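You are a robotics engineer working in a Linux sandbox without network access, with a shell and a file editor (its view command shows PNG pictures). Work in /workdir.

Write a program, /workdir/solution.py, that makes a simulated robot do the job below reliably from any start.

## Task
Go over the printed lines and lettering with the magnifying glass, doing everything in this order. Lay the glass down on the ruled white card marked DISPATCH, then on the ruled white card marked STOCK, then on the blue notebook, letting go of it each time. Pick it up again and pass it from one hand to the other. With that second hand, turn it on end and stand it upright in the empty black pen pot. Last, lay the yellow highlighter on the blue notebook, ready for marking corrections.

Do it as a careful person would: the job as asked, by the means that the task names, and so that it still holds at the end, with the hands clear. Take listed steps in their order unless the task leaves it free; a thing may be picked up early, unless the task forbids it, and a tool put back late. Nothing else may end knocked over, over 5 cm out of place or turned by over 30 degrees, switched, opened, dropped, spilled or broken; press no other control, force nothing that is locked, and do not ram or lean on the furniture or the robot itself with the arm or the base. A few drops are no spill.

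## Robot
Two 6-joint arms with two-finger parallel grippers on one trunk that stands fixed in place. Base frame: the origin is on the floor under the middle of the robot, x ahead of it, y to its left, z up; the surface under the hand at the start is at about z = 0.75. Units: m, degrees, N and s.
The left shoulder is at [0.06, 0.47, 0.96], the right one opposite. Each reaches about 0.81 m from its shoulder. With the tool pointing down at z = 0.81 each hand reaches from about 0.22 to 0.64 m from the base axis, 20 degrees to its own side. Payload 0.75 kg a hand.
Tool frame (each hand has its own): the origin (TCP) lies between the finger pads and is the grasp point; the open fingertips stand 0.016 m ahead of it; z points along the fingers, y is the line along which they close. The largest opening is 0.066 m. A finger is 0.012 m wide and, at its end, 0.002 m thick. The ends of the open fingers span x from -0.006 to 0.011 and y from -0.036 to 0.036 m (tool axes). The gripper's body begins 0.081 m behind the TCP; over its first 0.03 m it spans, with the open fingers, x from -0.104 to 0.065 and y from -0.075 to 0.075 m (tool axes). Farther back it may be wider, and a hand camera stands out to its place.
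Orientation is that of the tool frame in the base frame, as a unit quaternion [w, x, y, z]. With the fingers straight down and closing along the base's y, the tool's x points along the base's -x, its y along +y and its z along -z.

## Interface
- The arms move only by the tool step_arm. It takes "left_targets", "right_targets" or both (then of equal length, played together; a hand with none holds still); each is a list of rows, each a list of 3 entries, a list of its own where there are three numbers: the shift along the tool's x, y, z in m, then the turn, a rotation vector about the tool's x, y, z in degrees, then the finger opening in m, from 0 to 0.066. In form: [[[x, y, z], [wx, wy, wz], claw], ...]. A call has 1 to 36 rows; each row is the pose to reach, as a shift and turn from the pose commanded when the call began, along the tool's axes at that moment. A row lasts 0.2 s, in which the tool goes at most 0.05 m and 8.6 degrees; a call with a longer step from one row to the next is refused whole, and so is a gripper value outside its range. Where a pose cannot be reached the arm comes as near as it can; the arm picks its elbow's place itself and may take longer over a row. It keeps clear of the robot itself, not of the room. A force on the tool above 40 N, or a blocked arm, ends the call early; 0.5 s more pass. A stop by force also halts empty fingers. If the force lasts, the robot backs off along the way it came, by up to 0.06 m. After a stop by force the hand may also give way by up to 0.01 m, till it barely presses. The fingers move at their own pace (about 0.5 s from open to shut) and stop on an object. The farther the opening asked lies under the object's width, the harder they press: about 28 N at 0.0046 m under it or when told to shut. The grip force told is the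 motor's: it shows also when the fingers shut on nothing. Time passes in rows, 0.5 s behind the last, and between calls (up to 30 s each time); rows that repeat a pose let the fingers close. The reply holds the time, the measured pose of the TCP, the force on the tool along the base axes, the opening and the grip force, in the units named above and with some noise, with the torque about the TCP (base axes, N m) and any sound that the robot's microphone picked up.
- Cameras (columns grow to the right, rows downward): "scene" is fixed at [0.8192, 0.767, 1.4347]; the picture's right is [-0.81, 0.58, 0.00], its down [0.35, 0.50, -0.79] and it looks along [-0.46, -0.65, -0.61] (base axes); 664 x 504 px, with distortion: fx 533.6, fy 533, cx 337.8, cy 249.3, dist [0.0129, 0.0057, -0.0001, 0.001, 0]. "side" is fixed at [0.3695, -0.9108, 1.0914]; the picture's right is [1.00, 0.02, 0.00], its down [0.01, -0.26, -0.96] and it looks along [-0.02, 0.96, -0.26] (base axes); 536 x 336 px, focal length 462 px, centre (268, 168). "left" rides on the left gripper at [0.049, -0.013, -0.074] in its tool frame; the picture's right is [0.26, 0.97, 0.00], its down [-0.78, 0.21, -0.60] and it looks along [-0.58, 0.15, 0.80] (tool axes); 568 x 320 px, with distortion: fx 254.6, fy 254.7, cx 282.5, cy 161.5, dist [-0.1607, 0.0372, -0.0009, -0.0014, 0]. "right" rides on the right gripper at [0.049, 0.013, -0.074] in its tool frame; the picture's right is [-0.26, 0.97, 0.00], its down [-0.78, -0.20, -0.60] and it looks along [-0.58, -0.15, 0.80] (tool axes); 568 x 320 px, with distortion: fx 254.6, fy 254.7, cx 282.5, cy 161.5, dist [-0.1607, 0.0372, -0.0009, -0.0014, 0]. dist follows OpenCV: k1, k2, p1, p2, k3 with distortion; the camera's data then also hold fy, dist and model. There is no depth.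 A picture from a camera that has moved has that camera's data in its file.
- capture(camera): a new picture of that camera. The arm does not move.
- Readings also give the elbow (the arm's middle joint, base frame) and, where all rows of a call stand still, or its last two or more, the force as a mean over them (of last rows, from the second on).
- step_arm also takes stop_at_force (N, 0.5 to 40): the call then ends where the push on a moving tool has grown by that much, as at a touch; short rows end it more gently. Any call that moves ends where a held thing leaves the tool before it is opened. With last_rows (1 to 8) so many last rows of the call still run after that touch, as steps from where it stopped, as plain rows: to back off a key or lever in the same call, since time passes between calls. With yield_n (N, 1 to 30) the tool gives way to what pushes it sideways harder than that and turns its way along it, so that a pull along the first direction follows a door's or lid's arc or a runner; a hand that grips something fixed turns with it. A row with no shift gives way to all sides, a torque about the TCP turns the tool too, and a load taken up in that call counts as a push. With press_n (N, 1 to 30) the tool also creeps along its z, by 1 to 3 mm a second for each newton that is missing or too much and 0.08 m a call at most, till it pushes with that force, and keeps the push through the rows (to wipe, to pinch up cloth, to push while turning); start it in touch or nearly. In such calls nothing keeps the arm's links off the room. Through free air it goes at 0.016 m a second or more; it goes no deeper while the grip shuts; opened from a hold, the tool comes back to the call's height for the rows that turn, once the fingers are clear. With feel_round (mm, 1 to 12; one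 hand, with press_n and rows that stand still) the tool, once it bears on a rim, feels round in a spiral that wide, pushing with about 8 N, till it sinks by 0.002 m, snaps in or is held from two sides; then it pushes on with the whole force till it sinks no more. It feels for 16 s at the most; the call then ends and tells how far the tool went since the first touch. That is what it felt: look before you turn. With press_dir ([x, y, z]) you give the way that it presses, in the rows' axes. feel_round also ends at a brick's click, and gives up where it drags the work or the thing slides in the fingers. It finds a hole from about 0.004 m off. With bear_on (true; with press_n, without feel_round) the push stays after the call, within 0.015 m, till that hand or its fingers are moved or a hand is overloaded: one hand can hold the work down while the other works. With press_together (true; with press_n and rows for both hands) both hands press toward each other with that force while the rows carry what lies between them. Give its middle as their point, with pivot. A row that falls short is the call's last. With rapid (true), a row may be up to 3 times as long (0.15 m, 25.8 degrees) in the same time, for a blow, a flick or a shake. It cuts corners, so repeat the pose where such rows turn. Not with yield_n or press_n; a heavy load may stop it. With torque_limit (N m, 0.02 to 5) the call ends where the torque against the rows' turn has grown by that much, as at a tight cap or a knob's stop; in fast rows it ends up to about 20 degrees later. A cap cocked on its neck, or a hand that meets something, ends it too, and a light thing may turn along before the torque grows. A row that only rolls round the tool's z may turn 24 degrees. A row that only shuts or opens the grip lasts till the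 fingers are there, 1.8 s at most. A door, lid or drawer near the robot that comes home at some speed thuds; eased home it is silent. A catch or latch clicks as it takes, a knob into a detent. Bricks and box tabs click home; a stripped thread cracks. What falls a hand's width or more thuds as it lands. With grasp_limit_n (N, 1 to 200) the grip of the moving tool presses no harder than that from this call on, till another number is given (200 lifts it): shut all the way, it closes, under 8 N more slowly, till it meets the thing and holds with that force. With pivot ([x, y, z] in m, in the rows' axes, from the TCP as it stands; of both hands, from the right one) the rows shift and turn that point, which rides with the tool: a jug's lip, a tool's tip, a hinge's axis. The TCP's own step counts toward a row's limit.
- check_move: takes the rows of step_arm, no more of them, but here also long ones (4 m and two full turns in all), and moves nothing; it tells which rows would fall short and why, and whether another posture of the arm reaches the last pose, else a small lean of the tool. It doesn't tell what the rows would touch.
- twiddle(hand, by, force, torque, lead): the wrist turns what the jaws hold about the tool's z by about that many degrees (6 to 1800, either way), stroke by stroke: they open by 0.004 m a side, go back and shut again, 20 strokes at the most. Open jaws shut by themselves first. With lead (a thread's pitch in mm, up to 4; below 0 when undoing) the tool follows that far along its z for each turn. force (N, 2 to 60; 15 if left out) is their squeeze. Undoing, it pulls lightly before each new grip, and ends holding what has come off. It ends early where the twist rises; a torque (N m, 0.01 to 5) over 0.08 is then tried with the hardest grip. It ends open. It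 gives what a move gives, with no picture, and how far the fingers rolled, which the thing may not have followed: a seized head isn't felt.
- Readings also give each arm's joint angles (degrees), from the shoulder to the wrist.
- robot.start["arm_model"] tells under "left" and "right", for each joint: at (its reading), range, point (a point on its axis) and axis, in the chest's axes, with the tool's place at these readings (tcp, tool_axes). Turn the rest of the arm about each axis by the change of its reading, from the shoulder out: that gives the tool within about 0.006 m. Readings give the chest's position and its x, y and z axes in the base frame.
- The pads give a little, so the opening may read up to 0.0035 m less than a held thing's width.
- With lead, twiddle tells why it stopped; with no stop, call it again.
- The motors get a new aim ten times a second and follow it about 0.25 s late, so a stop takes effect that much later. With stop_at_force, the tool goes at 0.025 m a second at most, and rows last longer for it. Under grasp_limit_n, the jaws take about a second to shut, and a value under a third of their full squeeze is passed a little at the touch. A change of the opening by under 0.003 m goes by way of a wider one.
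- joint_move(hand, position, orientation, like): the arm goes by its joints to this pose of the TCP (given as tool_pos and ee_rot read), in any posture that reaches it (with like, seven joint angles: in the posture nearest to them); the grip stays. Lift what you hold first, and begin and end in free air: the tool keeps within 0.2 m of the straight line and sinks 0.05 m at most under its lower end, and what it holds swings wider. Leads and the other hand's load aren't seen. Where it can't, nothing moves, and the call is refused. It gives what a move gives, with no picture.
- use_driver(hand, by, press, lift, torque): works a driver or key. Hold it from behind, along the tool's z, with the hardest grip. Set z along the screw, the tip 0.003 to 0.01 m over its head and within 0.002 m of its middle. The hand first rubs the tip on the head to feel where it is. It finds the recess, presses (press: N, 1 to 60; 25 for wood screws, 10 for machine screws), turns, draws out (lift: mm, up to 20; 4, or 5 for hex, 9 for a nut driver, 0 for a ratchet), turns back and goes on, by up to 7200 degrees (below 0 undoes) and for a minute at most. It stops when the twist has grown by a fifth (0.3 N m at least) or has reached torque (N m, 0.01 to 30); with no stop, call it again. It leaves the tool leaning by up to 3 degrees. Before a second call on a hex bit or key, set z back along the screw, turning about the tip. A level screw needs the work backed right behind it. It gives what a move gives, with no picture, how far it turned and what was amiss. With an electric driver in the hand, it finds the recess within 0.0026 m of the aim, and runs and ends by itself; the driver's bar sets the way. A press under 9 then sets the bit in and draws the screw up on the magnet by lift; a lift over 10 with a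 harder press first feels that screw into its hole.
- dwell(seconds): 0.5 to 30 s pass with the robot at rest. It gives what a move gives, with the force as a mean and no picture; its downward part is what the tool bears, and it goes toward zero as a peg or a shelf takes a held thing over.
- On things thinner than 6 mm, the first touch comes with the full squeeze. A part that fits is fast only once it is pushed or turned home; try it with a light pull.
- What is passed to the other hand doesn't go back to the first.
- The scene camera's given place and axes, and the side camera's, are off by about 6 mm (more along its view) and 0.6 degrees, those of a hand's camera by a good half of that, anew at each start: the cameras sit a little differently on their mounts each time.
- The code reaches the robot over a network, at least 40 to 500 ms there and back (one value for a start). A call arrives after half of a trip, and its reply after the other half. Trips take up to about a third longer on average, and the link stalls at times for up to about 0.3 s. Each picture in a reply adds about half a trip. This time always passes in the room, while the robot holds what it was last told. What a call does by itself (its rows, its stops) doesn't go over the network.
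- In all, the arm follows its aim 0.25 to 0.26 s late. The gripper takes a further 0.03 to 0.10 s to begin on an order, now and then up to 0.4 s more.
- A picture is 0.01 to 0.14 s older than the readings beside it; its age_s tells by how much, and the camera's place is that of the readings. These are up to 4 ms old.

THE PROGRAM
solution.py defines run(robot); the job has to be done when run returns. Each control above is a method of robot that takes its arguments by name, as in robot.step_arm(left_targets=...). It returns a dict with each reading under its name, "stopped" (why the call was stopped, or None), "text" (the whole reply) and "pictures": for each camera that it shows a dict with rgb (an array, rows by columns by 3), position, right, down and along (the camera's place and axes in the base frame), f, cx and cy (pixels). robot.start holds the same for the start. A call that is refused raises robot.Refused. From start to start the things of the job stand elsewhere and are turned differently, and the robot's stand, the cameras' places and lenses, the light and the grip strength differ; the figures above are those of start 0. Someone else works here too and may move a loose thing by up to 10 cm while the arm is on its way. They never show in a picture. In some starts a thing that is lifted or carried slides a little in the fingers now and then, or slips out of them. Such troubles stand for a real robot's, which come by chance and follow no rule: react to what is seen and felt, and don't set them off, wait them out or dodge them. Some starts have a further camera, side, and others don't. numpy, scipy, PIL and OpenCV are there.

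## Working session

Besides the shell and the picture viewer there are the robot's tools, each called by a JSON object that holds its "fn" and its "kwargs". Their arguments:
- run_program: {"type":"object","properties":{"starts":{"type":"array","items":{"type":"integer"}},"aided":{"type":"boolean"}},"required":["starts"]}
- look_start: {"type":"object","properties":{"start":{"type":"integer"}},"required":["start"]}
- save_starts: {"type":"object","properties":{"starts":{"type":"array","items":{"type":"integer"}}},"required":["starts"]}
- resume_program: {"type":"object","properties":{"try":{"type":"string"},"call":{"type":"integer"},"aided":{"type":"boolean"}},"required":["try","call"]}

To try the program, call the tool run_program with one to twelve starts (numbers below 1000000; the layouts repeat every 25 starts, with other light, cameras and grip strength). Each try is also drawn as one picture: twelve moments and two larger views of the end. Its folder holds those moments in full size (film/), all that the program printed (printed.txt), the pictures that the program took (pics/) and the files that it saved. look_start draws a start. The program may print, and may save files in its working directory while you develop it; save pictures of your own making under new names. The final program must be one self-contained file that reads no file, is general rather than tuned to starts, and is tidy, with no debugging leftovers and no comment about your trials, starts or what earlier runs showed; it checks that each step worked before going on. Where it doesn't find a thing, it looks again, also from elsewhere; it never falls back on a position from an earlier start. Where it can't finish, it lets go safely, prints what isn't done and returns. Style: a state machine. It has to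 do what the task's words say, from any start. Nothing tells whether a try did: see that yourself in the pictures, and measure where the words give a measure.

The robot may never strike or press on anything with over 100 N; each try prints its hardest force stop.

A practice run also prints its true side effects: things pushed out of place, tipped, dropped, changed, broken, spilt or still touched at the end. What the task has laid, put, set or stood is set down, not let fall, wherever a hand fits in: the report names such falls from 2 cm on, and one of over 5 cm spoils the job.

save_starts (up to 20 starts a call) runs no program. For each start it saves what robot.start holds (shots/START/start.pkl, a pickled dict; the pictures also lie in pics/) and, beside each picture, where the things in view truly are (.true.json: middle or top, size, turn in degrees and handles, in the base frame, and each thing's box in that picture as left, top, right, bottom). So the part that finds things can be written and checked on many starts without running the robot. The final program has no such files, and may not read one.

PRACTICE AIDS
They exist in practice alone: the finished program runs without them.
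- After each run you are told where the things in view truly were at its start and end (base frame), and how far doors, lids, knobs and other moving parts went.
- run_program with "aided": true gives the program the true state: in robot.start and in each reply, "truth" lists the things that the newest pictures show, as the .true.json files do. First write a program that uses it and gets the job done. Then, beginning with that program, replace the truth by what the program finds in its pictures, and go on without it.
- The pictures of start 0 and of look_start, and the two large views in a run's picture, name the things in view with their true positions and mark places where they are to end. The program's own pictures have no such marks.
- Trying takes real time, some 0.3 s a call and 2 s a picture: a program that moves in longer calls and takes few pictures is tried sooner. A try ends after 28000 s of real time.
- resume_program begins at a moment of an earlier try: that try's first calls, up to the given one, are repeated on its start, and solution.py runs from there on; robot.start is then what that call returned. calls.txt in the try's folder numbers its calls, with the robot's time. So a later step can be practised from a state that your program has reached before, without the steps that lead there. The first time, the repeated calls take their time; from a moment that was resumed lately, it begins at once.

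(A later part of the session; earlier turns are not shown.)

```bash
cd /workdir; cat parts/20_view.py parts/30_calib.py
```

```text
# ---------------------------------------------------------------------------------------------------- pictures

def finger_corners(opening):
    """Corners of a wedge round each finger, in the tool frame."""
    levels = ((0.017, (-0.007, 0.012), (0.0, 0.004)), (-0.03, (-0.017, 0.018), (0.001, 0.03)),
              (-0.055, (-0.022, 0.023), (0.002, 0.05)))
    return [np.array([(x, side * (opening / 2 + y), z) for z, xs, ys in levels for x in xs for y in ys])
            for side in (1, -1)]


def link_corners(a, b, radius):
    cube = grid((-radius, radius), (-radius, radius), (-radius, radius))
    return np.vstack([a + cube, b + cube])


def arm_hulls(arm):
    """Convex lumps that together cover an arm."""
    elbow, wrist, tool = arm.kin.chain(arm.joints)
    parts = finger_corners(arm.opening) + [grid((-0.04, 0.04), (-0.08, 0.08), (-0.125, -0.06)),
                                           grid((-0.115, -0.03), (-0.03, 0.03), (-0.14, -0.06))]
    return [apply(tool, part) for part in parts] + [
        link_corners(apply(tool, (0, 0, -0.13)), wrist, 0.033), link_corners(wrist, elbow, 0.033),
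        link_corners(elbow, arm.kin.shoulder, 0.033)]


SHELF_HULL = grid((-0.15, SHELF_FRONT), (-0.6, 0.6), (0.82, 0.87))


class Sheet:
    """A level raster over part of the desk: rows run along x, columns along y."""

    def __init__(self, bounds, step):
        self.step = step
        self.origin = np.array([bounds[0], bounds[2]])
        self.xy = np.stack(np.meshgrid(np.arange(bounds[0], bounds[1], step), np.arange(bounds[2], bounds[3], step),
                                       indexing="ij"), -1)

    def at(self, z):
        return np.dstack([self.xy, np.broadcast_to(z, self.xy.shape[:2])])

    def read(self, raster, points):
        cells = np.rint((points[..., :2] - self.origin) / self.step).astype(int)
        return raster[np.clip(cells[..., 0], 0, raster.shape[0] - 1), np.clip(cells[..., 1], 0, raster.shape[1] - 1)]

    def stencil(self, radius, yaw=0.0):
        """Coordinates along and across the yaw, for the cells of a square kernel."""
        n = int(radius / self.step) + 1
        x, y = np.mgrid[-n:n + 1, -n:n + 1] * self.step
        return x * math.cos(yaw) + y * math.sin(yaw), y * math.cos(yaw) - x * math.sin(yaw)


def correlate(raster, kernel):
    return cv2.filter2D(raster.astype(np.float32), -1, kernel.astype(np.float32), borderType=cv2.BORDER_CONSTANT)


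def peaks(sheet, score, count, spacing):
    """The cells of the best scores, at least that far from each other."""
    score = score.copy()
    for _ in range(count):
        cell = np.unravel_index(np.argmax(score), score.shape)
        yield cell
        score[np.linalg.norm(sheet.xy - sheet.xy[cell], axis=-1) < spacing] = -np.inf


class View:
    """One picture, with the camera's place and a mask of what the robot itself hides."""

    def __init__(self, camera, picture, arms):
        self.camera = camera
        self.rgb = np.asarray(picture["rgb"], np.float32)
        axes = np.array([picture["right"], picture["down"], picture["along"]], float).T
        self.frame = self.given = squared(pose(axes, picture["position"]))
        self.lens = np.array([[picture["f"], 0, picture["cx"]],
                              [0, picture.get("fy", picture["f"]), picture["cy"]], [0, 0, 1.0]])
        self.dist = np.array(picture.get("dist", np.zeros(5)), float)
        self.arm = arms.get(camera)
        self.reading = self.arm.reading.copy() if self.arm else None
        self.fingers = []
        if self.arm:
            to_camera = inverse(self.given) @ self.arm.kin.forward(self.reading)
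            self.fingers = [apply(to_camera, part) for part in finger_corners(self.arm.opening)]
        self.hulls = [SHELF_HULL] + [hull for arm in arms.values() if arm is not self.arm for hull in arm_hulls(arm)]
        self.clear = None
        self.grains = {}
        self.landmarks, self.unread = set(), []

    def settle(self, frame, mount):
        """Take the calibrated place of the camera, and redraw the mask."""
        self.frame = frame
        hidden = np.zeros(self.rgb.shape[:2], np.uint8)
        for hull in ([apply(inverse(mount), part) for part in self.fingers]
                     + [apply(inverse(frame), hull) for hull in self.hulls]):
            if hull[:, 2].max() < 0.02:
                continue
            flat = (hull[:, :2] / np.maximum(hull[:, 2:], 0.005)).astype(np.float32)
            rim = cv2.convexHull(flat)[:, 0]
            rim = np.concatenate([np.linspace(a, b, 40) for a, b in zip(rim, np.roll(rim, -1, 0))])
            rim /= np.maximum(1.0, np.linalg.norm(rim, axis=1, keepdims=True) / 2.0)
            cv2.fillPoly(hidden, [self.distort(rim).round().astype(np.int32)], 1)
        hidden[:2] = hidden[-2:] = hidden[:, :2] = hidden[:, -2:] = 1
        self.clear = 1.0 - cv2.dilate(hidden, np.ones((5, 5), np.uint8)).astype(np.float32)
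        self.grains = {}

    @property
    def eye(self):
        return self.frame[:3, 3]

    def distort(self, flat):
        x, y = flat[..., 0], flat[..., 1]
        k1, k2, p1, p2, k3 = self.dist
        r2 = x * x + y * y
        gain = 1 + r2 * (k1 + r2 * (k2 + r2 * k3))
        return np.stack([self.lens[0, 0] * (x * gain + 2 * p1 * x * y + p2 * (r2 + 2 * x * x)) + self.lens[0, 2],
                         self.lens[1, 1] * (y * gain + p1 * (r2 + 2 * y * y) + 2 * p2 * x * y) + self.lens[1, 2]], -1)

    def pixels(self, points):
        local = (points - self.eye) @ self.frame[:3, :3]
        return self.distort(np.clip(local[..., :2] / np.maximum(local[..., 2:], 1e-3), -3, 3))

    def rays(self, pixels):
        """Directions in the camera's frame."""
        flat = cv2.undistortPointsIter(np.array(pixels, float).reshape(-1, 1, 2), self.lens, self.dist, None, None,
                                       (cv2.TERM_CRITERIA_COUNT, 30, 0))[:, 0]
        return np.c_[flat, np.ones(len(flat))]

    def sample(self, image, pixels):
        pixels = pixels.astype(np.float32)
        return cv2.remap(image, pixels[..., 0], pixels[..., 1], cv2.INTER_LINEAR, borderMode=cv2.BORDER_CONSTANT)

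    def look(self, image, points):
        """The image's values at a 2-D array of points, and which of them are in plain view."""
        pixels = self.pixels(points)
        return self.sample(image, pixels), self.sample(self.clear, pixels) > 0.99

    def sees(self, points):
        return float(self.look(self.clear, np.reshape(points, (1, -1, 3)))[1].mean())

    def grain(self, blur):
        """The edges' direction as a doubled angle, of length near 1 on any clear edge, beside the mask."""
        level = int(np.clip(round(2 * math.log2(blur / 0.7)), 0, 7))
        if not self.grains:
            image = cv2.GaussianBlur(np.sqrt(self.rgb + 8), (0, 0), 0.8)
            x, y = (cv2.Sobel(image, cv2.CV_32F, *order) for order in ((1, 0), (0, 1)))
            strength = (x * x + y * y).sum(2)
            noise = np.percentile(strength[self.clear > 0], 30) if self.clear.any() else 1.0
            scale = self.clear / (cv2.dilate(strength, np.ones((3, 3), np.uint8)) + 8 * noise + 0.1)
            self.grains[0] = np.dstack([(x * x - y * y).sum(2) * scale, 2 * (x * y).sum(2) * scale, self.clear])
        if level not in self.grains:
            sigma = 0.7 * 2 ** (level / 2)
            self.grains[level] = cv2.GaussianBlur(self.grains[0], (0, 0), sigma)
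            self.grains[level][..., :2] *= math.hypot(1, sigma / 2)
        return self.grains[level]

    def whiteness(self):
        """Near 1 on white card and near 0 on wood, the dark board and coloured things."""
        low = self.rgb.min(2)
        smooth = cv2.GaussianBlur(low, (0, 0), 2)
        nearby = cv2.blur(cv2.dilate(smooth, np.ones((51, 51), np.uint8)), (31, 31))
        return low / np.maximum(nearby, max(0.6 * smooth.max(), 70.0))

    def blueness(self):
        r, _, b = np.moveaxis(self.rgb, 2, 0)
        return np.maximum(b - 1.15 * r, 0) / 50

    def yellowness(self):
        r, g, b = np.moveaxis(self.rgb, 2, 0)
        return (np.minimum(r, 1.15 * g) - b) / (r + 30)


# ---------------------------------------------------------------------------------------------------- flat things

def rectangle_points(frame, size, count=7):
    return apply(frame, grid(np.linspace(-0.5, 0.5, count) * size[0], np.linspace(-0.5, 0.5, count) * size[1], (0,)))


def match_rectangles(sheet, colour, seen, size, count, border=0.016):
    """Rectangles of that size which have the colour while their surroundings have not: (score, x, y, yaw)."""
    yaws = np.radians(np.arange(0, 180, 7.5))
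    scores = []
    for yaw in yaws:
        u, v = sheet.stencil(math.hypot(*size) / 2 + 1.5 * border, yaw)
        outside = np.maximum(np.abs(u) - size[0] / 2, np.abs(v) - size[1] / 2)
        inner, outer = outside < -0.001, (outside > 0.003) & (outside < 0.003 + border)
        scores.append(correlate((colour - 0.3) * seen, inner / inner.sum()) / 0.7
                      - correlate(colour * seen, outer / outer.sum()))
    best, which = np.max(scores, 0), np.argmax(scores, 0)
    return [(float(best[cell]), *sheet.xy[cell], yaws[which[cell]])
            for cell in peaks(sheet, best, count, 0.9 * size[1] + 0.01)]


Edge = namedtuple("Edge", "rays normal half pixel")


def trace_edges(view, image, frame, size, reach, step):
    """The straight stretches of a bright rectangle's outline near the given frame, two points for each side."""
    image = cv2.GaussianBlur(image, (0, 0), 0.6)
    offsets = np.arange(-reach, reach, 0.0003)
    edges = []
    for normal in np.array([(1.0, 0, 0), (0, 1.0, 0), (-1.0, 0, 0), (0, -1.0, 0)]):
        tangent = np.cross((0, 0, 1), normal)
        half, length = abs(normal[:2] @ size) / 2, abs(tangent[:2] @ size)
        along = np.linspace(-0.43, 0.43, 28) * length
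        values, seen = view.look(image, apply(frame, along[:, None, None] * tangent + (half + offsets)[:, None] * normal))
        ends = view.pixels(apply(frame, half * normal + np.array([0 * normal, 0.001 * normal, 0.001 * tangent])))
        (ax, ay), (bx, by) = ends[1] - ends[0], unit(ends[2] - ends[0])
        pixel = 0.001 / max(abs(ax * by - ay * bx), 0.05)
        gap = int(np.clip(1.5 * pixel / 0.0003, 2, len(offsets) // 4))
        drop = (values[:, :-2 * gap] - values[:, 2 * gap:]) * (seen[:, :-2 * gap] & seen[:, 2 * gap:])
        weight = np.maximum(drop - 0.6 * drop.max(1, keepdims=True), 0) + 1e-9
        weight *= np.abs(np.arange(drop.shape[1]) - drop.argmax(1)[:, None]) <= 2 * gap
        across = weight @ offsets[gap:-gap] / weight.sum(1)
        good = (drop.max(1) > step) & (np.abs(across) < reach - 1.5 * gap * 0.0003)
        along, across = along[good], across[good]
        lines = [np.abs(across - across[i] - slope * (along - along[i])) < max(0.5 * pixel, 0.0003)
                 for i, j in itertools.combinations(range(len(along)), 2) if j - i >= 5
                 for slope in [(across[j] - across[i]) / (along[j] - along[i])] if abs(slope) < 0.16]
        on_line = max(lines, key=np.sum, default=np.zeros(0, bool))
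        if on_line.sum() < 10:
            continue
        along, line = along[on_line], np.polyfit(along[on_line], across[on_line], 1)
        at = along.mean() + along.std() * np.array([-1.0, 1.0])
        points = apply(frame, at[:, None] * tangent + (half + np.polyval(line, at))[:, None] * normal)
        edges.append(Edge(view.rays(view.pixels(points)), normal[:2], half, pixel))
    return edges


def cornered(edges):
    """Whether the edges pin a rectangle down in both directions."""
    return any(abs(a.normal @ b.normal) < 0.5 for a, b in itertools.combinations(edges, 2))


def edge_errors(edges, camera, place, z):
    """How many pixels the traced edges lie outside those of a rectangle at place (x, y, yaw)."""
    errors = []
    for edge in edges:
        rays = edge.rays @ camera[:3, :3].T
        points = camera[:2, 3] + rays[:, :2] * (z - camera[2, 3]) / rays[:, 2:]
        errors.append(((points - place[:2]) @ turn_z(place[2])[:2, :2] @ edge.normal - edge.half) / edge.pixel)
    return np.concatenate(errors)


def read_card(view, frame):
    """'dispatch' or 'stock' by the length of the printed word, or None if it can't be made out."""
    u, v = np.meshgrid(np.arange(-0.058, 0.0585, 0.001), np.arange(-0.034, 0.0345, 0.001), indexing="ij")
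    grey, seen = view.look(view.rgb.mean(2), apply(frame, np.dstack([u, v, 0 * u])))
    paper = cv2.blur(cv2.morphologyEx(grey, cv2.MORPH_CLOSE, np.ones((21, 21), np.uint8)), (9, 9))
    ink = 1 - grey / np.maximum(paper, 1)
    bands = [(side * v > 0.013) & (side * v < 0.029) for side in (1, -1)]
    word, blank = sorted(bands, key=lambda band: -ink[band].mean())
    if not seen[word].all() or (seen & (grey < 0.5 * np.median(grey[seen])) & (np.abs(v) < 0.008)).mean() > 0.004:
        return None
    ground = ink[blank & seen].mean() if (blank & seen).any() else 0.03
    middle = ink[word & (np.abs(u) < 0.028)].mean() - ground
    ends = [(ink[word & (np.abs(side * u - 0.0405) < 0.0035)].mean() - ground) / max(middle, 0.01) for side in (1, -1)]
    if middle < 0.05:
        return None
    return "dispatch" if min(ends) > 0.5 else "stock" if max(ends) < 0.25 else None


# ---------------------------------------------------------------------------------------------------- calibration

class Calibration:
    """A Kalman filter over the joints' offsets, the cameras' mounts and the places of the cards and the notebook.

    For each camera it holds the mount's turn and shift, how far its blur widens bright things, and for a hand's
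    camera the offsets of the six joints.
    """

    SIZES = {"dispatch": CARD_SIZE, "stock": CARD_SIZE, "notebook": BOOK_SIZE}
    TOPS = {"dispatch": 0.0003, "stock": 0.0003, "notebook": BOOK_HEIGHT}
    UNKNOWN_PLACE = (0.05, 0.05, 0.3)

    def __init__(self):
        hand = [0.006] * 3 + [0.003] * 3 + [0.3] + [0.012, 0.008, 0.008, 0.045, 0.045, 0.045]
        spreads = {"left": hand, "right": hand, "scene": [0.01] * 3 + [0.008] * 3 + [0.3], "table": [0.002],
                   "jitter": [0.0006] * 3 + [0.0003] * 3, **{name: self.UNKNOWN_PLACE for name in self.SIZES}}
        ends = np.cumsum([len(spread) for spread in spreads.values()])
        self.slots = {name: np.arange(end - len(spread), end) for (name, spread), end in zip(spreads.items(), ends)}
        self.spreads = spreads
        self.mean = np.zeros(ends[-1])
        self.cov = np.diag(np.concatenate(list(spreads.values())) ** 2)
        self.known = set()

    @property
    def table(self):
        return TABLE + self.mean[self.slots["table"][0]]

    def offsets(self, side):
        return self.mean[self.slots[side][7:]]

    def doubt(self, camera):
        """Roughly how far the camera's idea of a place on the desk may still be off."""
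        slots = self.slots[camera]
        angles = np.sqrt(np.diag(self.cov))[slots[10:12] if camera != "scene" else slots[:3]]
        return float(angles.max()) * (0.5 if camera != "scene" else 2.0)

    def frame(self, name):
        return lying(*self.mean[self.slots[name]], self.table + self.TOPS[name]) if name in self.known else None

    def mount(self, camera, state):
        values = state[self.slots[camera]]
        return pose(turn(values[:3]), values[3:6])

    def camera_frame(self, view, state):
        frame = view.given @ self.mount(view.camera, state)
        if view.arm:
            kin, offsets = view.arm.kin, state[self.slots[view.camera][7:]]
            frame = kin.forward(view.reading + offsets) @ inverse(kin.forward(view.reading)) @ frame
        return frame

    def place(self, view):
        view.settle(self.camera_frame(view, self.mean), self.mount(view.camera, self.mean))

    def forgetting(self, name, value):
        """Mean and covariance with all that was known of one entry thrown away."""
        mean, cov, slots = self.mean.copy(), self.cov.copy(), self.slots[name]
        mean[slots] = value
        cov[slots, :] = cov[:, slots] = 0
        cov[slots, slots] = np.square(self.spreads[name])
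        return mean, cov

    def weigh(self, view, name, edges, mean, cov):
        """The filter's update with one rectangle's edges, and how surprising they were."""
        def errors(state):
            camera = self.camera_frame(view, state) @ self.mount("jitter", state)
            z = TABLE + state[self.slots["table"][0]] + self.TOPS[name]
            return edge_errors(edges, camera, state[self.slots[name]], z) - state[self.slots[view.camera][6]]

        active = np.concatenate([self.slots[key] for key in (view.camera, "table", "jitter", name)])
        noise = np.repeat([0.2 ** 2 + ((0.0008 if name == "notebook" else 0.00015) / edge.pixel) ** 2
                           for edge in edges], 2)
        state = mean
        for _ in range(3):
            now = errors(state)
            slopes = np.zeros((len(now), len(mean)))
            for index in active:
                slopes[:, index] = (errors(state + 1e-5 * (np.arange(len(mean)) == index)) - now) / 1e-5
            surprise = slopes @ (state - mean) - now
            trust = np.linalg.inv(slopes @ cov @ slopes.T + np.diag(noise))
            gain = cov @ slopes.T @ trust
            state = mean + gain @ surprise
        cov = cov - gain @ slopes @ cov
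        return state, (cov + cov.T) / 2, float(surprise @ trust @ surprise)

    def loosen(self, name):
        """A thing that is touched may shift a little."""
        if name in self.known:
            self.cov[self.slots[name], self.slots[name]] += np.square((0.005, 0.005, 0.04))

    def absorb(self, view, name, guess, edges):
        """Learn from a sighting, of which one edge may be false; a rectangle that is elsewhere has been moved."""
        options = []
        for kept in [edges] + [edges[:index] + edges[index + 1:] for index in range(len(edges))]:
            penalty = 14 * (len(edges) - len(kept))
            if options and min(option[0] for option in options) < penalty:
                break
            priors = []
            if name in self.known and cornered(kept):
                priors.append((0, self.mean, self.cov))
            if len(kept) >= 3:
                priors.append((25 * (name in self.known), *self.forgetting(name, guess)))
            for odds, mean, cov in priors:
                mean, cov, surprise = self.weigh(view, name, kept, mean, cov)
                if surprise < (14 if odds or name not in self.known else 32):
                    options.append((surprise + odds + penalty, mean, cov))
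        if options:
            _, self.mean, self.cov = min(options, key=lambda option: option[0])
            self.known.add(name)
        return bool(options)

    def learn(self, view):
        """Find the cards and the notebook in a picture, learn from them, and note in the view which were seen."""
        self.mean, self.cov = self.forgetting("jitter", 0)
        self.place(view)
        sheet = Sheet(DESK, 0.004)
        images = {"stock": view.whiteness(), "notebook": view.blueness()}
        found = []
        for kind, low, high, count in (("stock", 0.55, 0.8, 4), ("notebook", 0.15, 0.45, 1)):
            z = self.table + self.TOPS[kind]
            colour, seen = view.look(np.clip((images[kind] - low) / (high - low), 0, 1), sheet.at(z))
            found += [(score, kind, lying(x, y, yaw, z))
                      for score, x, y, yaw in match_rectangles(sheet, colour, seen, self.SIZES[kind], count) if score > 0.25]
        found += [(0.0, name if name == "notebook" else "stock", self.frame(name)) for name in sorted(self.known)]
        for score, kind, frame in sorted(found, key=lambda item: -item[0]):
            frame, edges = self.outline(view, images[kind], frame, kind)
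            name = kind if kind == "notebook" else self.which_card(view, frame, edges)
            if name is None and score and cornered(edges):
                view.unread.append((score, frame))
            if name is None or name in view.landmarks or not cornered(edges):
                continue
            if name in self.known and abs(wrapped(yaw_of(frame) - yaw_of(self.frame(name)))) > math.pi / 2:
                frame = frame @ pose(turn_z(math.pi))
                edges = [edge._replace(normal=-edge.normal) for edge in edges]
            if self.absorb(view, name, (*frame[:2, 3], yaw_of(frame)), edges):
                view.landmarks.add(name)
        self.place(view)

    def outline(self, view, image, frame, kind):
        """Shift a roughly matched rectangle onto its edges."""
        place, z = np.array([*frame[:2, 3], yaw_of(frame)]), frame[2, 3]
        edges = []
        for reach in (0.02, 0.011):
            edges = trace_edges(view, image, lying(*place, z), np.array(self.SIZES[kind]), reach, 0.17)
            if not edges:
                break
            now = edge_errors(edges, view.frame, place, z)
            slopes = np.array([edge_errors(edges, view.frame, place + nudge, z) - now for nudge in 1e-5 * np.eye(3)]).T / 1e-5
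            place = place - np.linalg.solve(slopes.T @ slopes + np.diag([1e3, 1e3, 10.0]), slopes.T @ now)
        return lying(*place, z), edges

    def which_card(self, view, frame, edges):
        """By its place if a card was known to lie there, else by its lettering."""
        distance, nearest = min(((apart(frame, self.frame(name)), name) for name in ("dispatch", "stock")
                                 if name in self.known), default=(1.0, None))
        if distance < 0.012 + 2 * self.doubt(view.camera):
            return nearest
        return read_card(view, frame) if len(edges) >= 3 else None
```

```bash
cd /workdir; for s in 2 8; do echo == $s; sed -n '/FAULT/,$p' runs/027_start$s/log.txt | cut -c1-260 | head -70; done; ls runs/027_start2 runs/027_start2/film
```

```text
== 2
FAULT in turn_on_end
PRINT Setback: the glass slipped out of the left hand
recover done=3 call=156 t=326 cpu=97
locate done=3 call=159 t=331 cpu=97
   look 30 left ds
   find glass [347.6  58.6 760.5] err [ 0.6 -1.4  1.5  2.7] 
choose_grip done=3 call=164 t=338 cpu=100
   grip left [-50.    0.  -86.6] 1 []
grasp done=3 call=164 t=338 cpu=100
   look 31 left d
   find glass [349.1  59.9 759.2] err [ 2.1 -0.1  0.2  3.4] 
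   lower left 34.0/4 21.5/5 4.2/5 0.1/6 err [-1.6  0.5  0.1] 0.4 q [42 40 94 46 45 75]
   claw left 0.0502 -> 0.0164
turn_on_end done=3 call=175 t=358 cpu=102
   look 32 scene dn
   find pot [610.3 144.1 752.5] err [ 0.3 -1.9  2.5  0. ] 
aim done=3 call=180 t=371 cpu=103
   look 33 left 
   look 34 right 
   look 35 scene 
   find pot [610.3 145.  752.9] err [ 0.3 -1.   2.9  0. ] 
   held prior tip [ 6.1  0.7 -0.3] ring [-5.2 -1.5  0.3] tilt 85 | fit tip [-0.3 -0.5  3.2] ring [ 1.7 -1.6  3. ] tilt 85 w 0.0163
   look 36 left 
   look 37 right 
   look 38 scene 
   find pot [610.2 145.  752.9] err [ 0.2 -1.   2.9  0. ] 
   held prior tip [ 1.  -1.1  3.4] ring [ 3.3 -2.   3.2] tilt 84 | fit tip [0.  1.9 3.5] ring [ 2.2 -1.1  3.3] tilt 84 w 0.0163
stand done=3 call=188 t=377 cpu=110
   lower left 78.2/4 63.1/4 45.9/4 30.2/4 14.1/5 4.1/4 0.6/4 err [-0.6 -0.4  0.6] 0.3 q [ 43  47  68 -65  52  94]
   look 39 left 
   look 40 right 
   look 41 scene 
   find pot [610.5 143.9 752.9] err [ 0.5 -2.1  2.9  0. ] 
   held prior tip [-5.  -0.2 -1.5] ring [ 0.1 -2.7 -1.9] tilt 85 | fit tip [-0.5  1.7  2.9] ring [ 3.6 -0.6  2.6] tilt 85 w 0.0154
   lower left 34.3/4 18.8/4 12.8/9 12.7/13 12.9/6 err [ 1.7 -1.2 12.9] 0.9 q [ 43  51  68 -69  51 101]
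   claw left 0.0154 -> 0.0208
check_stood done=3 call=208 t=417 cpu=113
   ! moved pen pot [0.61, 0.146, 0.799] -35.0 -> [0.548, 0.127, 0.799] -34.0
   look 42 left 
   look 43 right 
   look 44 scene 
   find pot [548.5 125.7 752.9] err [ 0.5 -1.3  2.9  0. ] 
   inpot tip [ 4.3  9.7 -0.1] ring [3.1 0.3 2.2] tilt 60 LEAN 29 way 23 normal -157 foot [-28.5 -12.2]
locate done=4 call=212 t=420 cpu=117
   look 45 right n
   find marker [ 366.8 -314.8  757.4] err [ 1.8 -0.8 -0.6 -0.3] 
choose_grip done=4 call=214 t=427 cpu=120
   grip right [   0.    0. -100.] 1 ['notebook']
grasp done=4 call=214 t=427 cpu=120
   look 46 right n
   find marker [ 360.5 -312.7  757.5] err [-4.5  1.3 -0.5 -0.2] 
   lower right 60.9/5 45.6/6 28.3/6 14.4/7 5.0/6 0.0/6 err [0.2 0.4 0. ] 0.2 q [  27   22  123    2   34 -132]
   claw right 0.0504 -> 0.0146
carry done=4 call=226 t=450 cpu=122
   look 47 right 
   look 48 scene dns
   find pot [548.7 127.4 750.2] err [0.7 0.4 0.2 0. ] 
lay done=4 call=229 t=452 cpu=125
   lower right 57.8/6 42.1/6 26.1/6 10.3/6 4.7/6 -0.0/7 err [-0.8 -0.7 -0. ] 0.4 q [  43   31  103    2   46 -137]
   claw right 0.0145 -> 0.0207
check_laid done=4 call=239 t=470 cpu=125
   ! moved notebook [0.369, -0.183, 0.756] 91.0 -> [0.37, -0.171, 0.756] 91.0
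   look 49 right dn
   find marker [ 370.  -167.9  770.1] err [-4.  -0.9 -0.9 -0.5] ([0.374, -0.167, 0.771], 36)
finish done=5 call=241 t=472 cpu=127
   look 50 scene dns
   find marker [ 370.3 -166.6  771.3] err [-3.7  0.4  0.3 -0.5] ([0.374, -0.167, 0.771], 36)
PRINT The job is done.
end call 244 t 481.3 cpu 129
== 8
FAULT in stand
   text: 174 t axes: [[1.0, 0.0, 0.0], [0.0, 1.0, 0.0], [0.0, 0.0, 1.0]] heard: thud
PRINT Setback: the glass slipped out of the left hand
recover done=3 call=175 t=349 cpu=113
locate done=3 call=179 t=355 cpu=113
   look 38 left ds
   find glass [377.9 244.4 759.5] err [ 9.9 -1.6  2.5  2.5] ([0.368, 0.246, 0.757], 178)
choose_grip done=3 call=184 t=367 cpu=117
   grip left [-50.    0.  -86.6] 1 []
grasp done=3 call=184 t=367 cpu=117
   look 39 left d
   find glass [377.1 239.8 758.5] err [ 9.1 -6.2  1.5 -4.5] ([0.368, 0.246, 0.757], 178)
   lower left 50.7/6 32.1/4 16.2/5 4.5/6 0.7/6 err [-0.5 -1.3  0.7] 0.5 q [ 50  28 120 -50  38 -58]
   claw left 0.0499 -> 0.0166
turn_on_end done=3 call=196 t=389 cpu=119
   look 40 scene dns
   find pot [556.9 347.  752.9] err [ 5.9 -7.   2.9  0. ] 
aim done=3 call=201 t=402 cpu=122
   look 41 left 
   look 42 right 
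   look 43 scene 
   find pot [557.4 350.3 749. ] err [ 6.4 -3.7 -1.   0. ] 
   held prior tip [-1.1 -5.4  1. ] ring [-0.7  5.   1.6] tilt 94 | fit tip [ 4.4 -9.4 -4. ] ring [ 1.8 -3.5 -3.6] tilt 94 w 0.0165
   look 44 left 
   look 45 right 
   look 46 scene 
   find pot [557.5 349.9 749.5] err [ 6.5 -4.1 -0.5  0. ] 
   held prior tip [  6.  -10.3  -2.2] ring [ 3.2 -3.2 -1.8] tilt 94 | fit tip [  4.1 -10.2  -2.2] ring [ 2.1 -0.1 -1.7] tilt 94 w 0.0165
stand done=3 call=208 t=406 cpu=127
   lower left 83.3/4 65.4/2 51.4/4 35.0/4 18.6/4 4.8/3 -1.0/3 err [-0.9 -0.4 -1. ] 0.3 q [  -8   49   64   57   97 -120]
   look 47 left 
   look 48 right 
   look 49 scene 
   find pot [557.2 350.7 749.7] err [ 6.2 -3.3 -0.3  0. ] 
   held prior tip [ 5.2 -8.6 -3.6] ring [ 2.5 -1.2 -3.4] tilt 94 | fit tip [ 3.6 -4.5 -1. ] ring [ 2.2 -4.5 -1. ] tilt 94 w 0.0165
   lower left 31.4/4 15.2/4 9.5/9 9.5/11 9.5/7 err [ 1.1 -0.1  9.5] 0.4 q [  -8   53   64   57   94 -123]
   claw left 0.0165 -> 0.0224
check_stood done=3 call=228 t=446 cpu=131
   ! moved pen pot [0.551, 0.354, 0.799] -75.0 -> [0.55, 0.372, 0.799] -74.0
   look 50 left 
   look 51 right 
   look 52 scene 
   find pot [557.5 356.5 753.1] err [  7.5 -15.5   3.1   0. ] 
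   inpot tip [  3.8 -16.    1.1] ring [ 4.5 -5.1  7.2] tilt 121 LEAN 32 way -83 normal 97 foot [-7.  32.2]
locate done=4 call=233 t=451 cpu=135
   look 53 right n
   find marker [ 440.3 -182.   758.4] err [ 4.3 -1.   0.4 -0.8] 
choose_grip done=4 call=235 t=457 cpu=138
   grip right [   0.    0. -100.] 1 ['notebook']
grasp done=4 call=235 t=457 cpu=138
   look 54 right 
   find marker [ 449.2 -182.   757.9] err [13.2 -1.  -0.1 -0.9] 
   lower right 70.0/3 53.6/2 38.1/4 24.0/5 8.5/5 -0.6/4 err [-0.8 -0.3 -0.6] 0.2 q [36 41 86  2 54 23]
   claw right 0.0496 -> 0.0145
carry done=4 call=247 t=478 cpu=139
   look 55 right 
   look 56 scene dns
   find pot [556.2 366.1 751.6] err [ 6.2 -5.9  1.6  0. ] 
lay done=4 call=250 t=481 cpu=142
   lower right 55.8/5 39.3/4 24.1/5 7.8/4 -0.5/5 err [-1.2 -1.4 -0.5] 0.4 q [55 51 62  2 68 51]
   claw right 0.0145 -> 0.0208
check_laid done=4 call=259 t=496 cpu=142
   look 57 right n
   find marker [356.5 -21.1 772.1] err [ 2.5 -3.1  1.1  0.1] 
finish done=5 call=261 t=498 cpu=145
   look 58 scene dns
   find marker [353.6 -18.8 771.3] err [-0.4 -0.8  0.3 -0.2] 
PRINT The job is done.
end call 263 t 503.9 cpu 147
runs/027_start2:
calls.txt
film
film.png
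log.txt
pics
printed.txt
solution.py
texts.txt
trace.txt
views.pkl

runs/027_start2/film:
00_0s.png
01_25s.png
02_56s.png
03_108s.png
04_131s.png
05_170s.png
06_224s.png
07_264s.png
08_324s.png
09_379s.png
10_444s.png
11_482s.png
```

```bash
cd /workdir; for s in 0 1; do echo == $s; grep -n "FAULT\|PRINT\|stop:" runs/027_start$s/log.txt; sed -n '/FAULT/,$p' runs/027_start$s/log.txt | cut -c1-240 | head -42; done; cat dev/sm.sh; cat dev/stub.py; cat dev/ed.py
```

```text
== 0
67:FAULT in lay
139:PRINT The job is done.
FAULT in lay
   lower left 47.4/3 38.1/6 28.8/9 28.9/14 28.2/9 err [-2.2  2.1 28.2] 1.1 q [55 69 28 -8 45 15]
lay done=2 call=111 t=220 cpu=88
   lower left -2.7/-0 err [ 9.5  8.1 -2.7] 2.4 q [ 64  56  60 -20  32  34]
   claw left 0.0168 -> 0.0227
check_laid done=2 call=117 t=231 cpu=88
   look 25 left n
   find glass [ 376.2 -105.6  769.2] err [-4.8  1.4 -2.8  0.3] 
choose_grip done=3 call=119 t=233 cpu=90
   grip right [   0.    0. -100.] 1 []
grasp done=3 call=119 t=233 cpu=90
   ! moved letter tray [0.685, -0.25, 0.782] -90.0 -> [0.688, -0.253, 0.782] -90.0
   look 26 right n
   find glass [ 375.3 -105.7  770.7] err [-5.7  1.3 -1.3 -0. ] 
   lower right 53.6/6 38.1/6 23.1/6 4.9/5 0.2/5 err [0.  0.5 0.2] 0.2 q [51 39 86 -3 53 92]
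   claw right 0.05 -> 0.0167
present done=3 call=131 t=255 cpu=92
   look 27 scene 
take done=3 call=137 t=268 cpu=93
   look 28 left 
   look 29 right 
   held prior tip [-1.1 -0.4 -4.8] ring [-0.4 -0.8 -5.1] tilt 1 | fit tip [ 2.1 -2.4 -0.9] ring [ 0.3 -1.5 -4.6] tilt 1 w 0.0167
   claw left 0.066 -> 0.0125
   claw right 0.0167 -> 0.0227
turn_on_end done=3 call=149 t=283 cpu=96
   look 30 scene dns
   find pot [642.7 427.8 751.1] err [-4.3  2.8  1.1  0. ] 
aim done=3 call=154 t=297 cpu=98
   look 31 left 
   look 32 right 
   look 33 scene 
   find pot [641.6 426.2 747.9] err [-5.4  1.2 -2.1  0. ] 
   held prior tip [-0.4 -0.1 -4.4] ring [ 1.7 -0.3 -4.4] tilt 90 | fit tip [ 1.5  4.5 -4.7] ring [ 1.7  4.7 -4.7] tilt 90 w 0.0121
stand done=3 call=157 t=297 cpu=100
   lower left 101.5/5 87.2/3 74.8/4 66.3/5 60.7/4 48.7/6 30.3/1 16.8/6 5.0/6 -0.5/6 err [ 0.3  0.5 -0.5] 0.1 q [  -2   27   80 -149  -44  130]
   ! moved envelope button [0.884, 0.62, 0.753] -91.0 -> [0.923, 0.619, 0.758] -91.0
   look 34 left 
   look 35 right 
   look 36 scene 
   find pot [641.7 426.4 747.8] err [-5.3  1.4 -2.2  0. ] 
   held prior tip [ 2.5  6.3 -1.6] ring [ 2.9  6.4 -1.6] tilt 90 | fit tip [ 1.2  4.  -5. ] ring [ 1.1  2.2 -5. ] tilt 90 w 0.0121
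   lower left 25.0/6 10.0/6 8.5/9 8.1/10 7.8/16 7.8/8 err [ 1.5 -0.4  7.8] 1.1 q [  -2   29   84 -144  -39  126]
== 1
33:FAULT in lay
35:PRINT Setback: the glass slipped out of the left hand
38:   stop: 64 stopped in row 4 (left hand): the force on the tool passed its limit at 40 N (the readings are from after the stop); the commanded pose is now the mea
39:PRINT Setback: the left arm did not get there: stopped in row 4 (left hand): the force on the tool passed its limit at 40 N (the readings are from after the stop); the commanded pose is now the measured one
175:PRINT The job is done.
FAULT in lay
   lower left 21.5/4 2.2/5 -8.9/1 err [-93.7  83.1  -8.9] 0.4 q [ 41  68  28 -10  80  75]
PRINT Setback: the glass slipped out of the left hand
recover done=0 call=57 t=162 cpu=67
locate done=0 call=62 t=171 cpu=67
   stop: 64 stopped in row 4 (left hand): the force on the tool passed its limit at 40 N (the readings are from after the stop); the commanded pose is now the mea
PRINT Setback: the left arm did not get there: stopped in row 4 (left hand): the force on the tool passed its limit at 40 N (the readings are from after the stop); the commanded pose is now the measured one
recover done=0 call=64 t=174 cpu=67
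locate done=0 call=67 t=179 cpu=67
   look 17 left ns
   find glass [554.1  98.3 759.1] err [-0.9 -1.7  0.1 -1.5] 
choose_grip done=0 call=70 t=184 cpu=70
   grip left [ 58.8   0.  -80.9] 1 ['dispatch', 'stock', 'notebook']
grasp done=0 call=70 t=184 cpu=71
   look 18 left d
   find glass [548.8  96.8 760. ] err [-6.2 -3.2  1.  -0.5] 
   lower left 36.7/3 23.4/4 6.4/6 -4.2/5 err [-0.1  1.9 -4.2] 0.4 q [ 48  64  47 -34  68  94]
   claw left 0.0501 -> 0.0178
carry done=0 call=82 t=211 cpu=73
   look 19 left d
   look 20 scene dns
   find pot [603.2 382.9 750.1] err [-0.8 -0.1  0.1  0. ] 
lay done=0 call=85 t=214 cpu=77
   lower left 67.7/2 58.0/2 40.1/2 21.9/5 4.2/6 4.8/5 1.9/4 1.8/6 1.9/6 1.9/5 1.9/7 1.9/8 1.9/10 1.9/11 1.7/4 err [-1.1  0.6  1.7] 0.3 q [ 34  52  71 -42  50  94]
   claw left 0.0178 -> 0.0242
check_laid done=0 call=104 t=245 cpu=77
   ! moved dispatch card [0.611, 0.241, 0.75] -4.0 -> [0.615, 0.236, 0.75] -5.0
   look 21 left d
   find glass [611.7 234.6 758. ] err [ 3.7 -5.4 -1.   1.3] 
choose_grip done=1 call=106 t=249 cpu=80
   grip left [ 40.7   0.  -91.4] 1 ['stock', 'notebook']
grasp done=1 call=106 t=249 cpu=81
   look 22 left 
   find glass [604.5 237.7 758.4] err [-3.5 -2.3 -0.6 -0.6] 
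   lower left 33.9/2 19.2/5 7.3/5 1.6/4 -2.5/4 err [-1.3 -0.4 -2.5] 0.4 q [ 30  54  63 -23  55  76]
   claw left 0.0503 -> 0.0174
carry done=1 call=119 t=277 cpu=84
   look 23 left ds
   look 24 scene dn
   find pot [603.2 382.9 750.1] err [-0.8 -0.1  0.1  0. ] 
lay done=1 call=122 t=280 cpu=88
   lower left 66.1/4 48.9/2 33.1/5 18.4/4 6.3/6 0.4/10 err [-0.8  1.4  0.4] 0.5 q [ 46  26 120 -31  46 133]
#!/bin/sh
# brief summary of runs with a prefix
for d in /workdir/runs/$1_start*; do echo "== $(basename $d) $(tail -1 $d/log.txt)"; grep -E "PRINT|Traceback|Error|! moved|stop:|text:|None" $d/log.txt | grep -v "job is done" | cut -c1-170; done
import sys; sys.path.insert(0,'/workdir/dev')
import wrap
def run(robot): wrap.go(robot)
def sub(f,a,b):
    f='/workdir/parts/'+f if '/' not in f else f
    s=open(f).read(); assert s.count(a)==1,(f,a,s.count(a)); open(f,'w').write(s.replace(a,b))
```

```bash
cd /workdir; sed -n '50,70p' runs/027_start1/calls.txt | cut -c1-200; grep -E "^(5[4-9]|6[0-8]) " runs/027_start1/trace.txt | cut -c1-260; grep -E "^(6[2-5]) " runs/027_start1/texts.txt | cut -c1-900; ls runs/027_start1/film; cat runs/027_start1/printed.txt | cut -c1-300
```

```text
50 147.8 s capture
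51 152.2 s step_arm
52 153.4 s step_arm
53 155.4 s step_arm
54 157.1 s step_arm
55 158.5 s step_arm
56 160.4 s step_arm
57 162.4 s step_arm
58 164.7 s step_arm
59 166.6 s step_arm
60 167.7 s step_arm
61 169.0 s step_arm
62 170.7 s step_arm
63 171.9 s step_arm
64 173.5 s step_arm
65 175.4 s step_arm
66 177.4 s step_arm
67 179.1 s step_arm
68 180.4 s joint_move
69 184.1 s step_arm
70 184.6 s capture
54 left 4 cmd [549.2  92.8 806.3] lag [ 1.1 -3.   7.2] [-0.4 -0.9  0. ] q [40.5 67.1 28.  -9.5 80.4 74.6] qc [ 0.3 -0.7  0.1 -0.4 -0.2  0.4] w 0.0162
55 left 2 cmd [548.6  92.4 798.9] lag [ 2.5 -4.4 10.9] [-0.7 -1.  -0.1] q [40.6 67.9 28.4 -9.5 79.9 74.8] qc [ 0.2 -0.5 -1.  -0.3  0.3  0.2] w 0.0162
59 left 5 cmd [528.   93.3 857.4] lag [ 3.1 -3.9 32.2] [-1.7 -2.3 -0.2] q [41.9 60.4 36.2 -9.5 81.6 75.9] qc [ 0.1 -3.5  0.8 -0.3 -0.2  0.1] w 0.0501
60 left 1 cmd [529.9  92.1 853.2] lag [ 5.7 -5.6 28.7] [-2.1 -2.3 -0. ] q [41.9 60.4 36.4 -9.5 81.6 75.9] qc [-0.  -2.4 -0.8  0.   0.   0. ] w 0.0501
61 left 2 cmd [528.9  92.8 870. ] lag [ 5.1 -5.5 34.5] [-2.3 -2.6 -0.4] q [41.9 60.3 34.4 -9.5 84.  75.8] qc [ 0.  -3.3 -0.1  0.1 -0.1 -0.3] w 0.0501
63 left 1 cmd [524.2  97.3 847.9] lag [ 0.5 -0.6 13.2] [-0.8 -0.8  0. ] q [41.9 60.2 34.7 -9.5 83.8 75.8] qc [ 0.  -2.   1.5 -0.  -0.7  0.2] w 0.0501
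64 left 14 cmd [555.9  94.9 971. ] lag [ 29.4  -1.4 127.9] [-34.7   8.9  76.3] q [40.9 58.7 35.9 -6.6 82.3 85. ] qc [ -7.6 -17.4  12.   19.4 -14.4  68.4] w 0.0501
66 left 5 cmd [511.4  96.5 915.5] lag [ 2.7 -0.4 36.7] [-1.2 -1.2  0.1] q [42.  54.3 37.4 -6.6 86.9 85.3] qc [-0.2 -1.5 -4.   0.   3.7 -0.5] w 0.0501
62 step_arm time: 170.7 | left_tool_pos: [0.5242, 0.0979, 0.837] | left_ee_rot: [0.078, -0.284, 0.955, 0.033] | left_contact_force: [-1.4, 2.1, -6.7] | left_mean force: [-3.36, 3.62, -7.4] | left_torque: [-0.26, -0.23, -0.03] | left_grip_width: 0.0501 | left_gripper_force: 0.0 | left_joint angles: [41.9, 60.2, 0.0, 34.3, -9.5, 84.1, 75.8] | left_elbow: [0.2729, 0.2745, 1.0578] | right_tool_pos: [0.3327, -0.4217, 1.0443] | right_ee_rot: [0.025, 0.003, 1.0, 0.004] | right_contact_force: [0.6, 0.7, -0.2] | right_mean force: [0.36, 0.22, 0.14] | right_torque: [0.02, -0.02, 0.02] | right_grip_width: 0.066 | right_gripper_force: 0.0 | right_joint angles: [10.1, -17.3, 0.0, 111.2, -0.1, 83.2, 10.5] | right_elbow: [0.0291, -0.4763, 1.2625] | right joints allow a turn about the tool's z of: [160.0, -180.0] | chest position: [-0.0, -0.0001, 0.9601] | chest axes: [[1.0, 0.0, 0.0], [0.0, 1.0, 0.0], 
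63 step_arm time: 171.9 | left_tool_pos: [0.5237, 0.0979, 0.8347] | left_ee_rot: [0.077, -0.283, 0.955, 0.033] | left_contact_force: [4.4, -3.7, 1.5] | left_torque: [-0.16, -0.23, -0.05] | left_grip_width: 0.0501 | left_gripper_force: 0.0 | left_joint angles: [41.9, 60.2, 0.0, 34.7, -9.5, 83.8, 75.8] | left_elbow: [0.2729, 0.2745, 1.0578] | right_tool_pos: [0.3327, -0.4217, 1.0443] | right_ee_rot: [0.025, 0.003, 1.0, 0.004] | right_contact_force: [0.9, -0.5, 0.6] | right_torque: [0.03, -0.01, 0.03] | right_grip_width: 0.066 | right_gripper_force: 0.0 | right_joint angles: [10.1, -17.3, 0.0, 111.2, -0.1, 83.2, 10.5] | right_elbow: [0.0291, -0.4763, 1.2625] | left joints allow a turn about the tool's z of: [250.0, -100.0] | chest position: [-0.0, -0.0001, 0.9601] | chest axes: [[1.0, 0.0, 0.0], [0.0, 1.0, 0.0], [0.0, 0.0, 1.0]]
64 step_arm time: 173.5 | left_tool_pos: [0.5265, 0.0963, 0.8431] | left_ee_rot: [0.064, -0.369, 0.927, 0.001] | left_contact_force: [9.4, -8.2, 4.1] | left_torque: [0.19, 0.34, 0.09] | left_grip_width: 0.0501 | left_gripper_force: 0.0 | left_joint angles: [40.9, 58.7, 0.0, 35.9, -6.6, 82.3, 85.0] | left_elbow: [0.2785, 0.2823, 1.0652] | right_tool_pos: [0.3327, -0.4217, 1.0443] | right_ee_rot: [0.025, 0.003, 1.0, 0.004] | right_contact_force: [1.1, 0.4, -0.1] | right_torque: [-0.01, 0.0, 0.03] | right_grip_width: 0.066 | right_gripper_force: 0.0 | right_joint angles: [10.1, -17.3, 0.0, 111.2, -0.1, 83.2, 10.5] | right_elbow: [0.0291, -0.4763, 1.2625] | left joints allow a turn about the tool's z of: [260.0, -90.0] | chest position: [-0.0, -0.0001, 0.9601] | chest axes: [[1.0, 0.0, 0.0], [0.0, 1.0, 0.0], [0.0, 0.0, 1.0]] | stops so far: 1, the hardest at 40 N | stopped in row 4 (left han
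65 step_arm time: 175.4 | left_tool_pos: [0.5266, 0.0963, 0.8423] | left_ee_rot: [0.064, -0.369, 0.927, 0.002] | left_contact_force: [8.7, -6.3, 3.9] | left_mean force: [8.78, -7.05, 4.41] | left_torque: [0.19, 0.36, 0.07] | left_grip_width: 0.0501 | left_gripper_force: 0.0 | left_joint angles: [40.9, 58.7, 0.0, 36.0, -6.6, 82.2, 85.0] | left_elbow: [0.2785, 0.2823, 1.0652] | right_tool_pos: [0.3327, -0.4217, 1.0443] | right_ee_rot: [0.025, 0.003, 1.0, 0.004] | right_contact_force: [0.1, -0.3, 0.3] | right_mean force: [0.56, -0.09, 0.01] | right_torque: [-0.03, 0.01, 0.0] | right_grip_width: 0.066 | right_gripper_force: 0.1 | right_joint angles: [10.1, -17.3, 0.0, 111.2, -0.1, 83.2, 10.5] | right_elbow: [0.0291, -0.4763, 1.2625] | left joints allow a turn about the tool's z of: [260.0, -90.0] | chest position: [-0.0, -0.0001, 0.9601] | chest axes: [[1.0, 0.0, 0.0], [0.0, 1.0, 0.0], [0.0,
00_0s.png
01_32s.png
02_58s.png
03_120s.png
04_167s.png
05_211s.png
06_282s.png
07_338s.png
08_436s.png
09_520s.png
10_550s.png
11_583s.png
Setback: the glass slipped out of the left hand
Setback: the left arm did not get there: stopped in row 4 (left hand): the force on the tool passed its limit at 40 N (the readings are from after the stop); the commanded pose is now the measured one
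The job is done.
```

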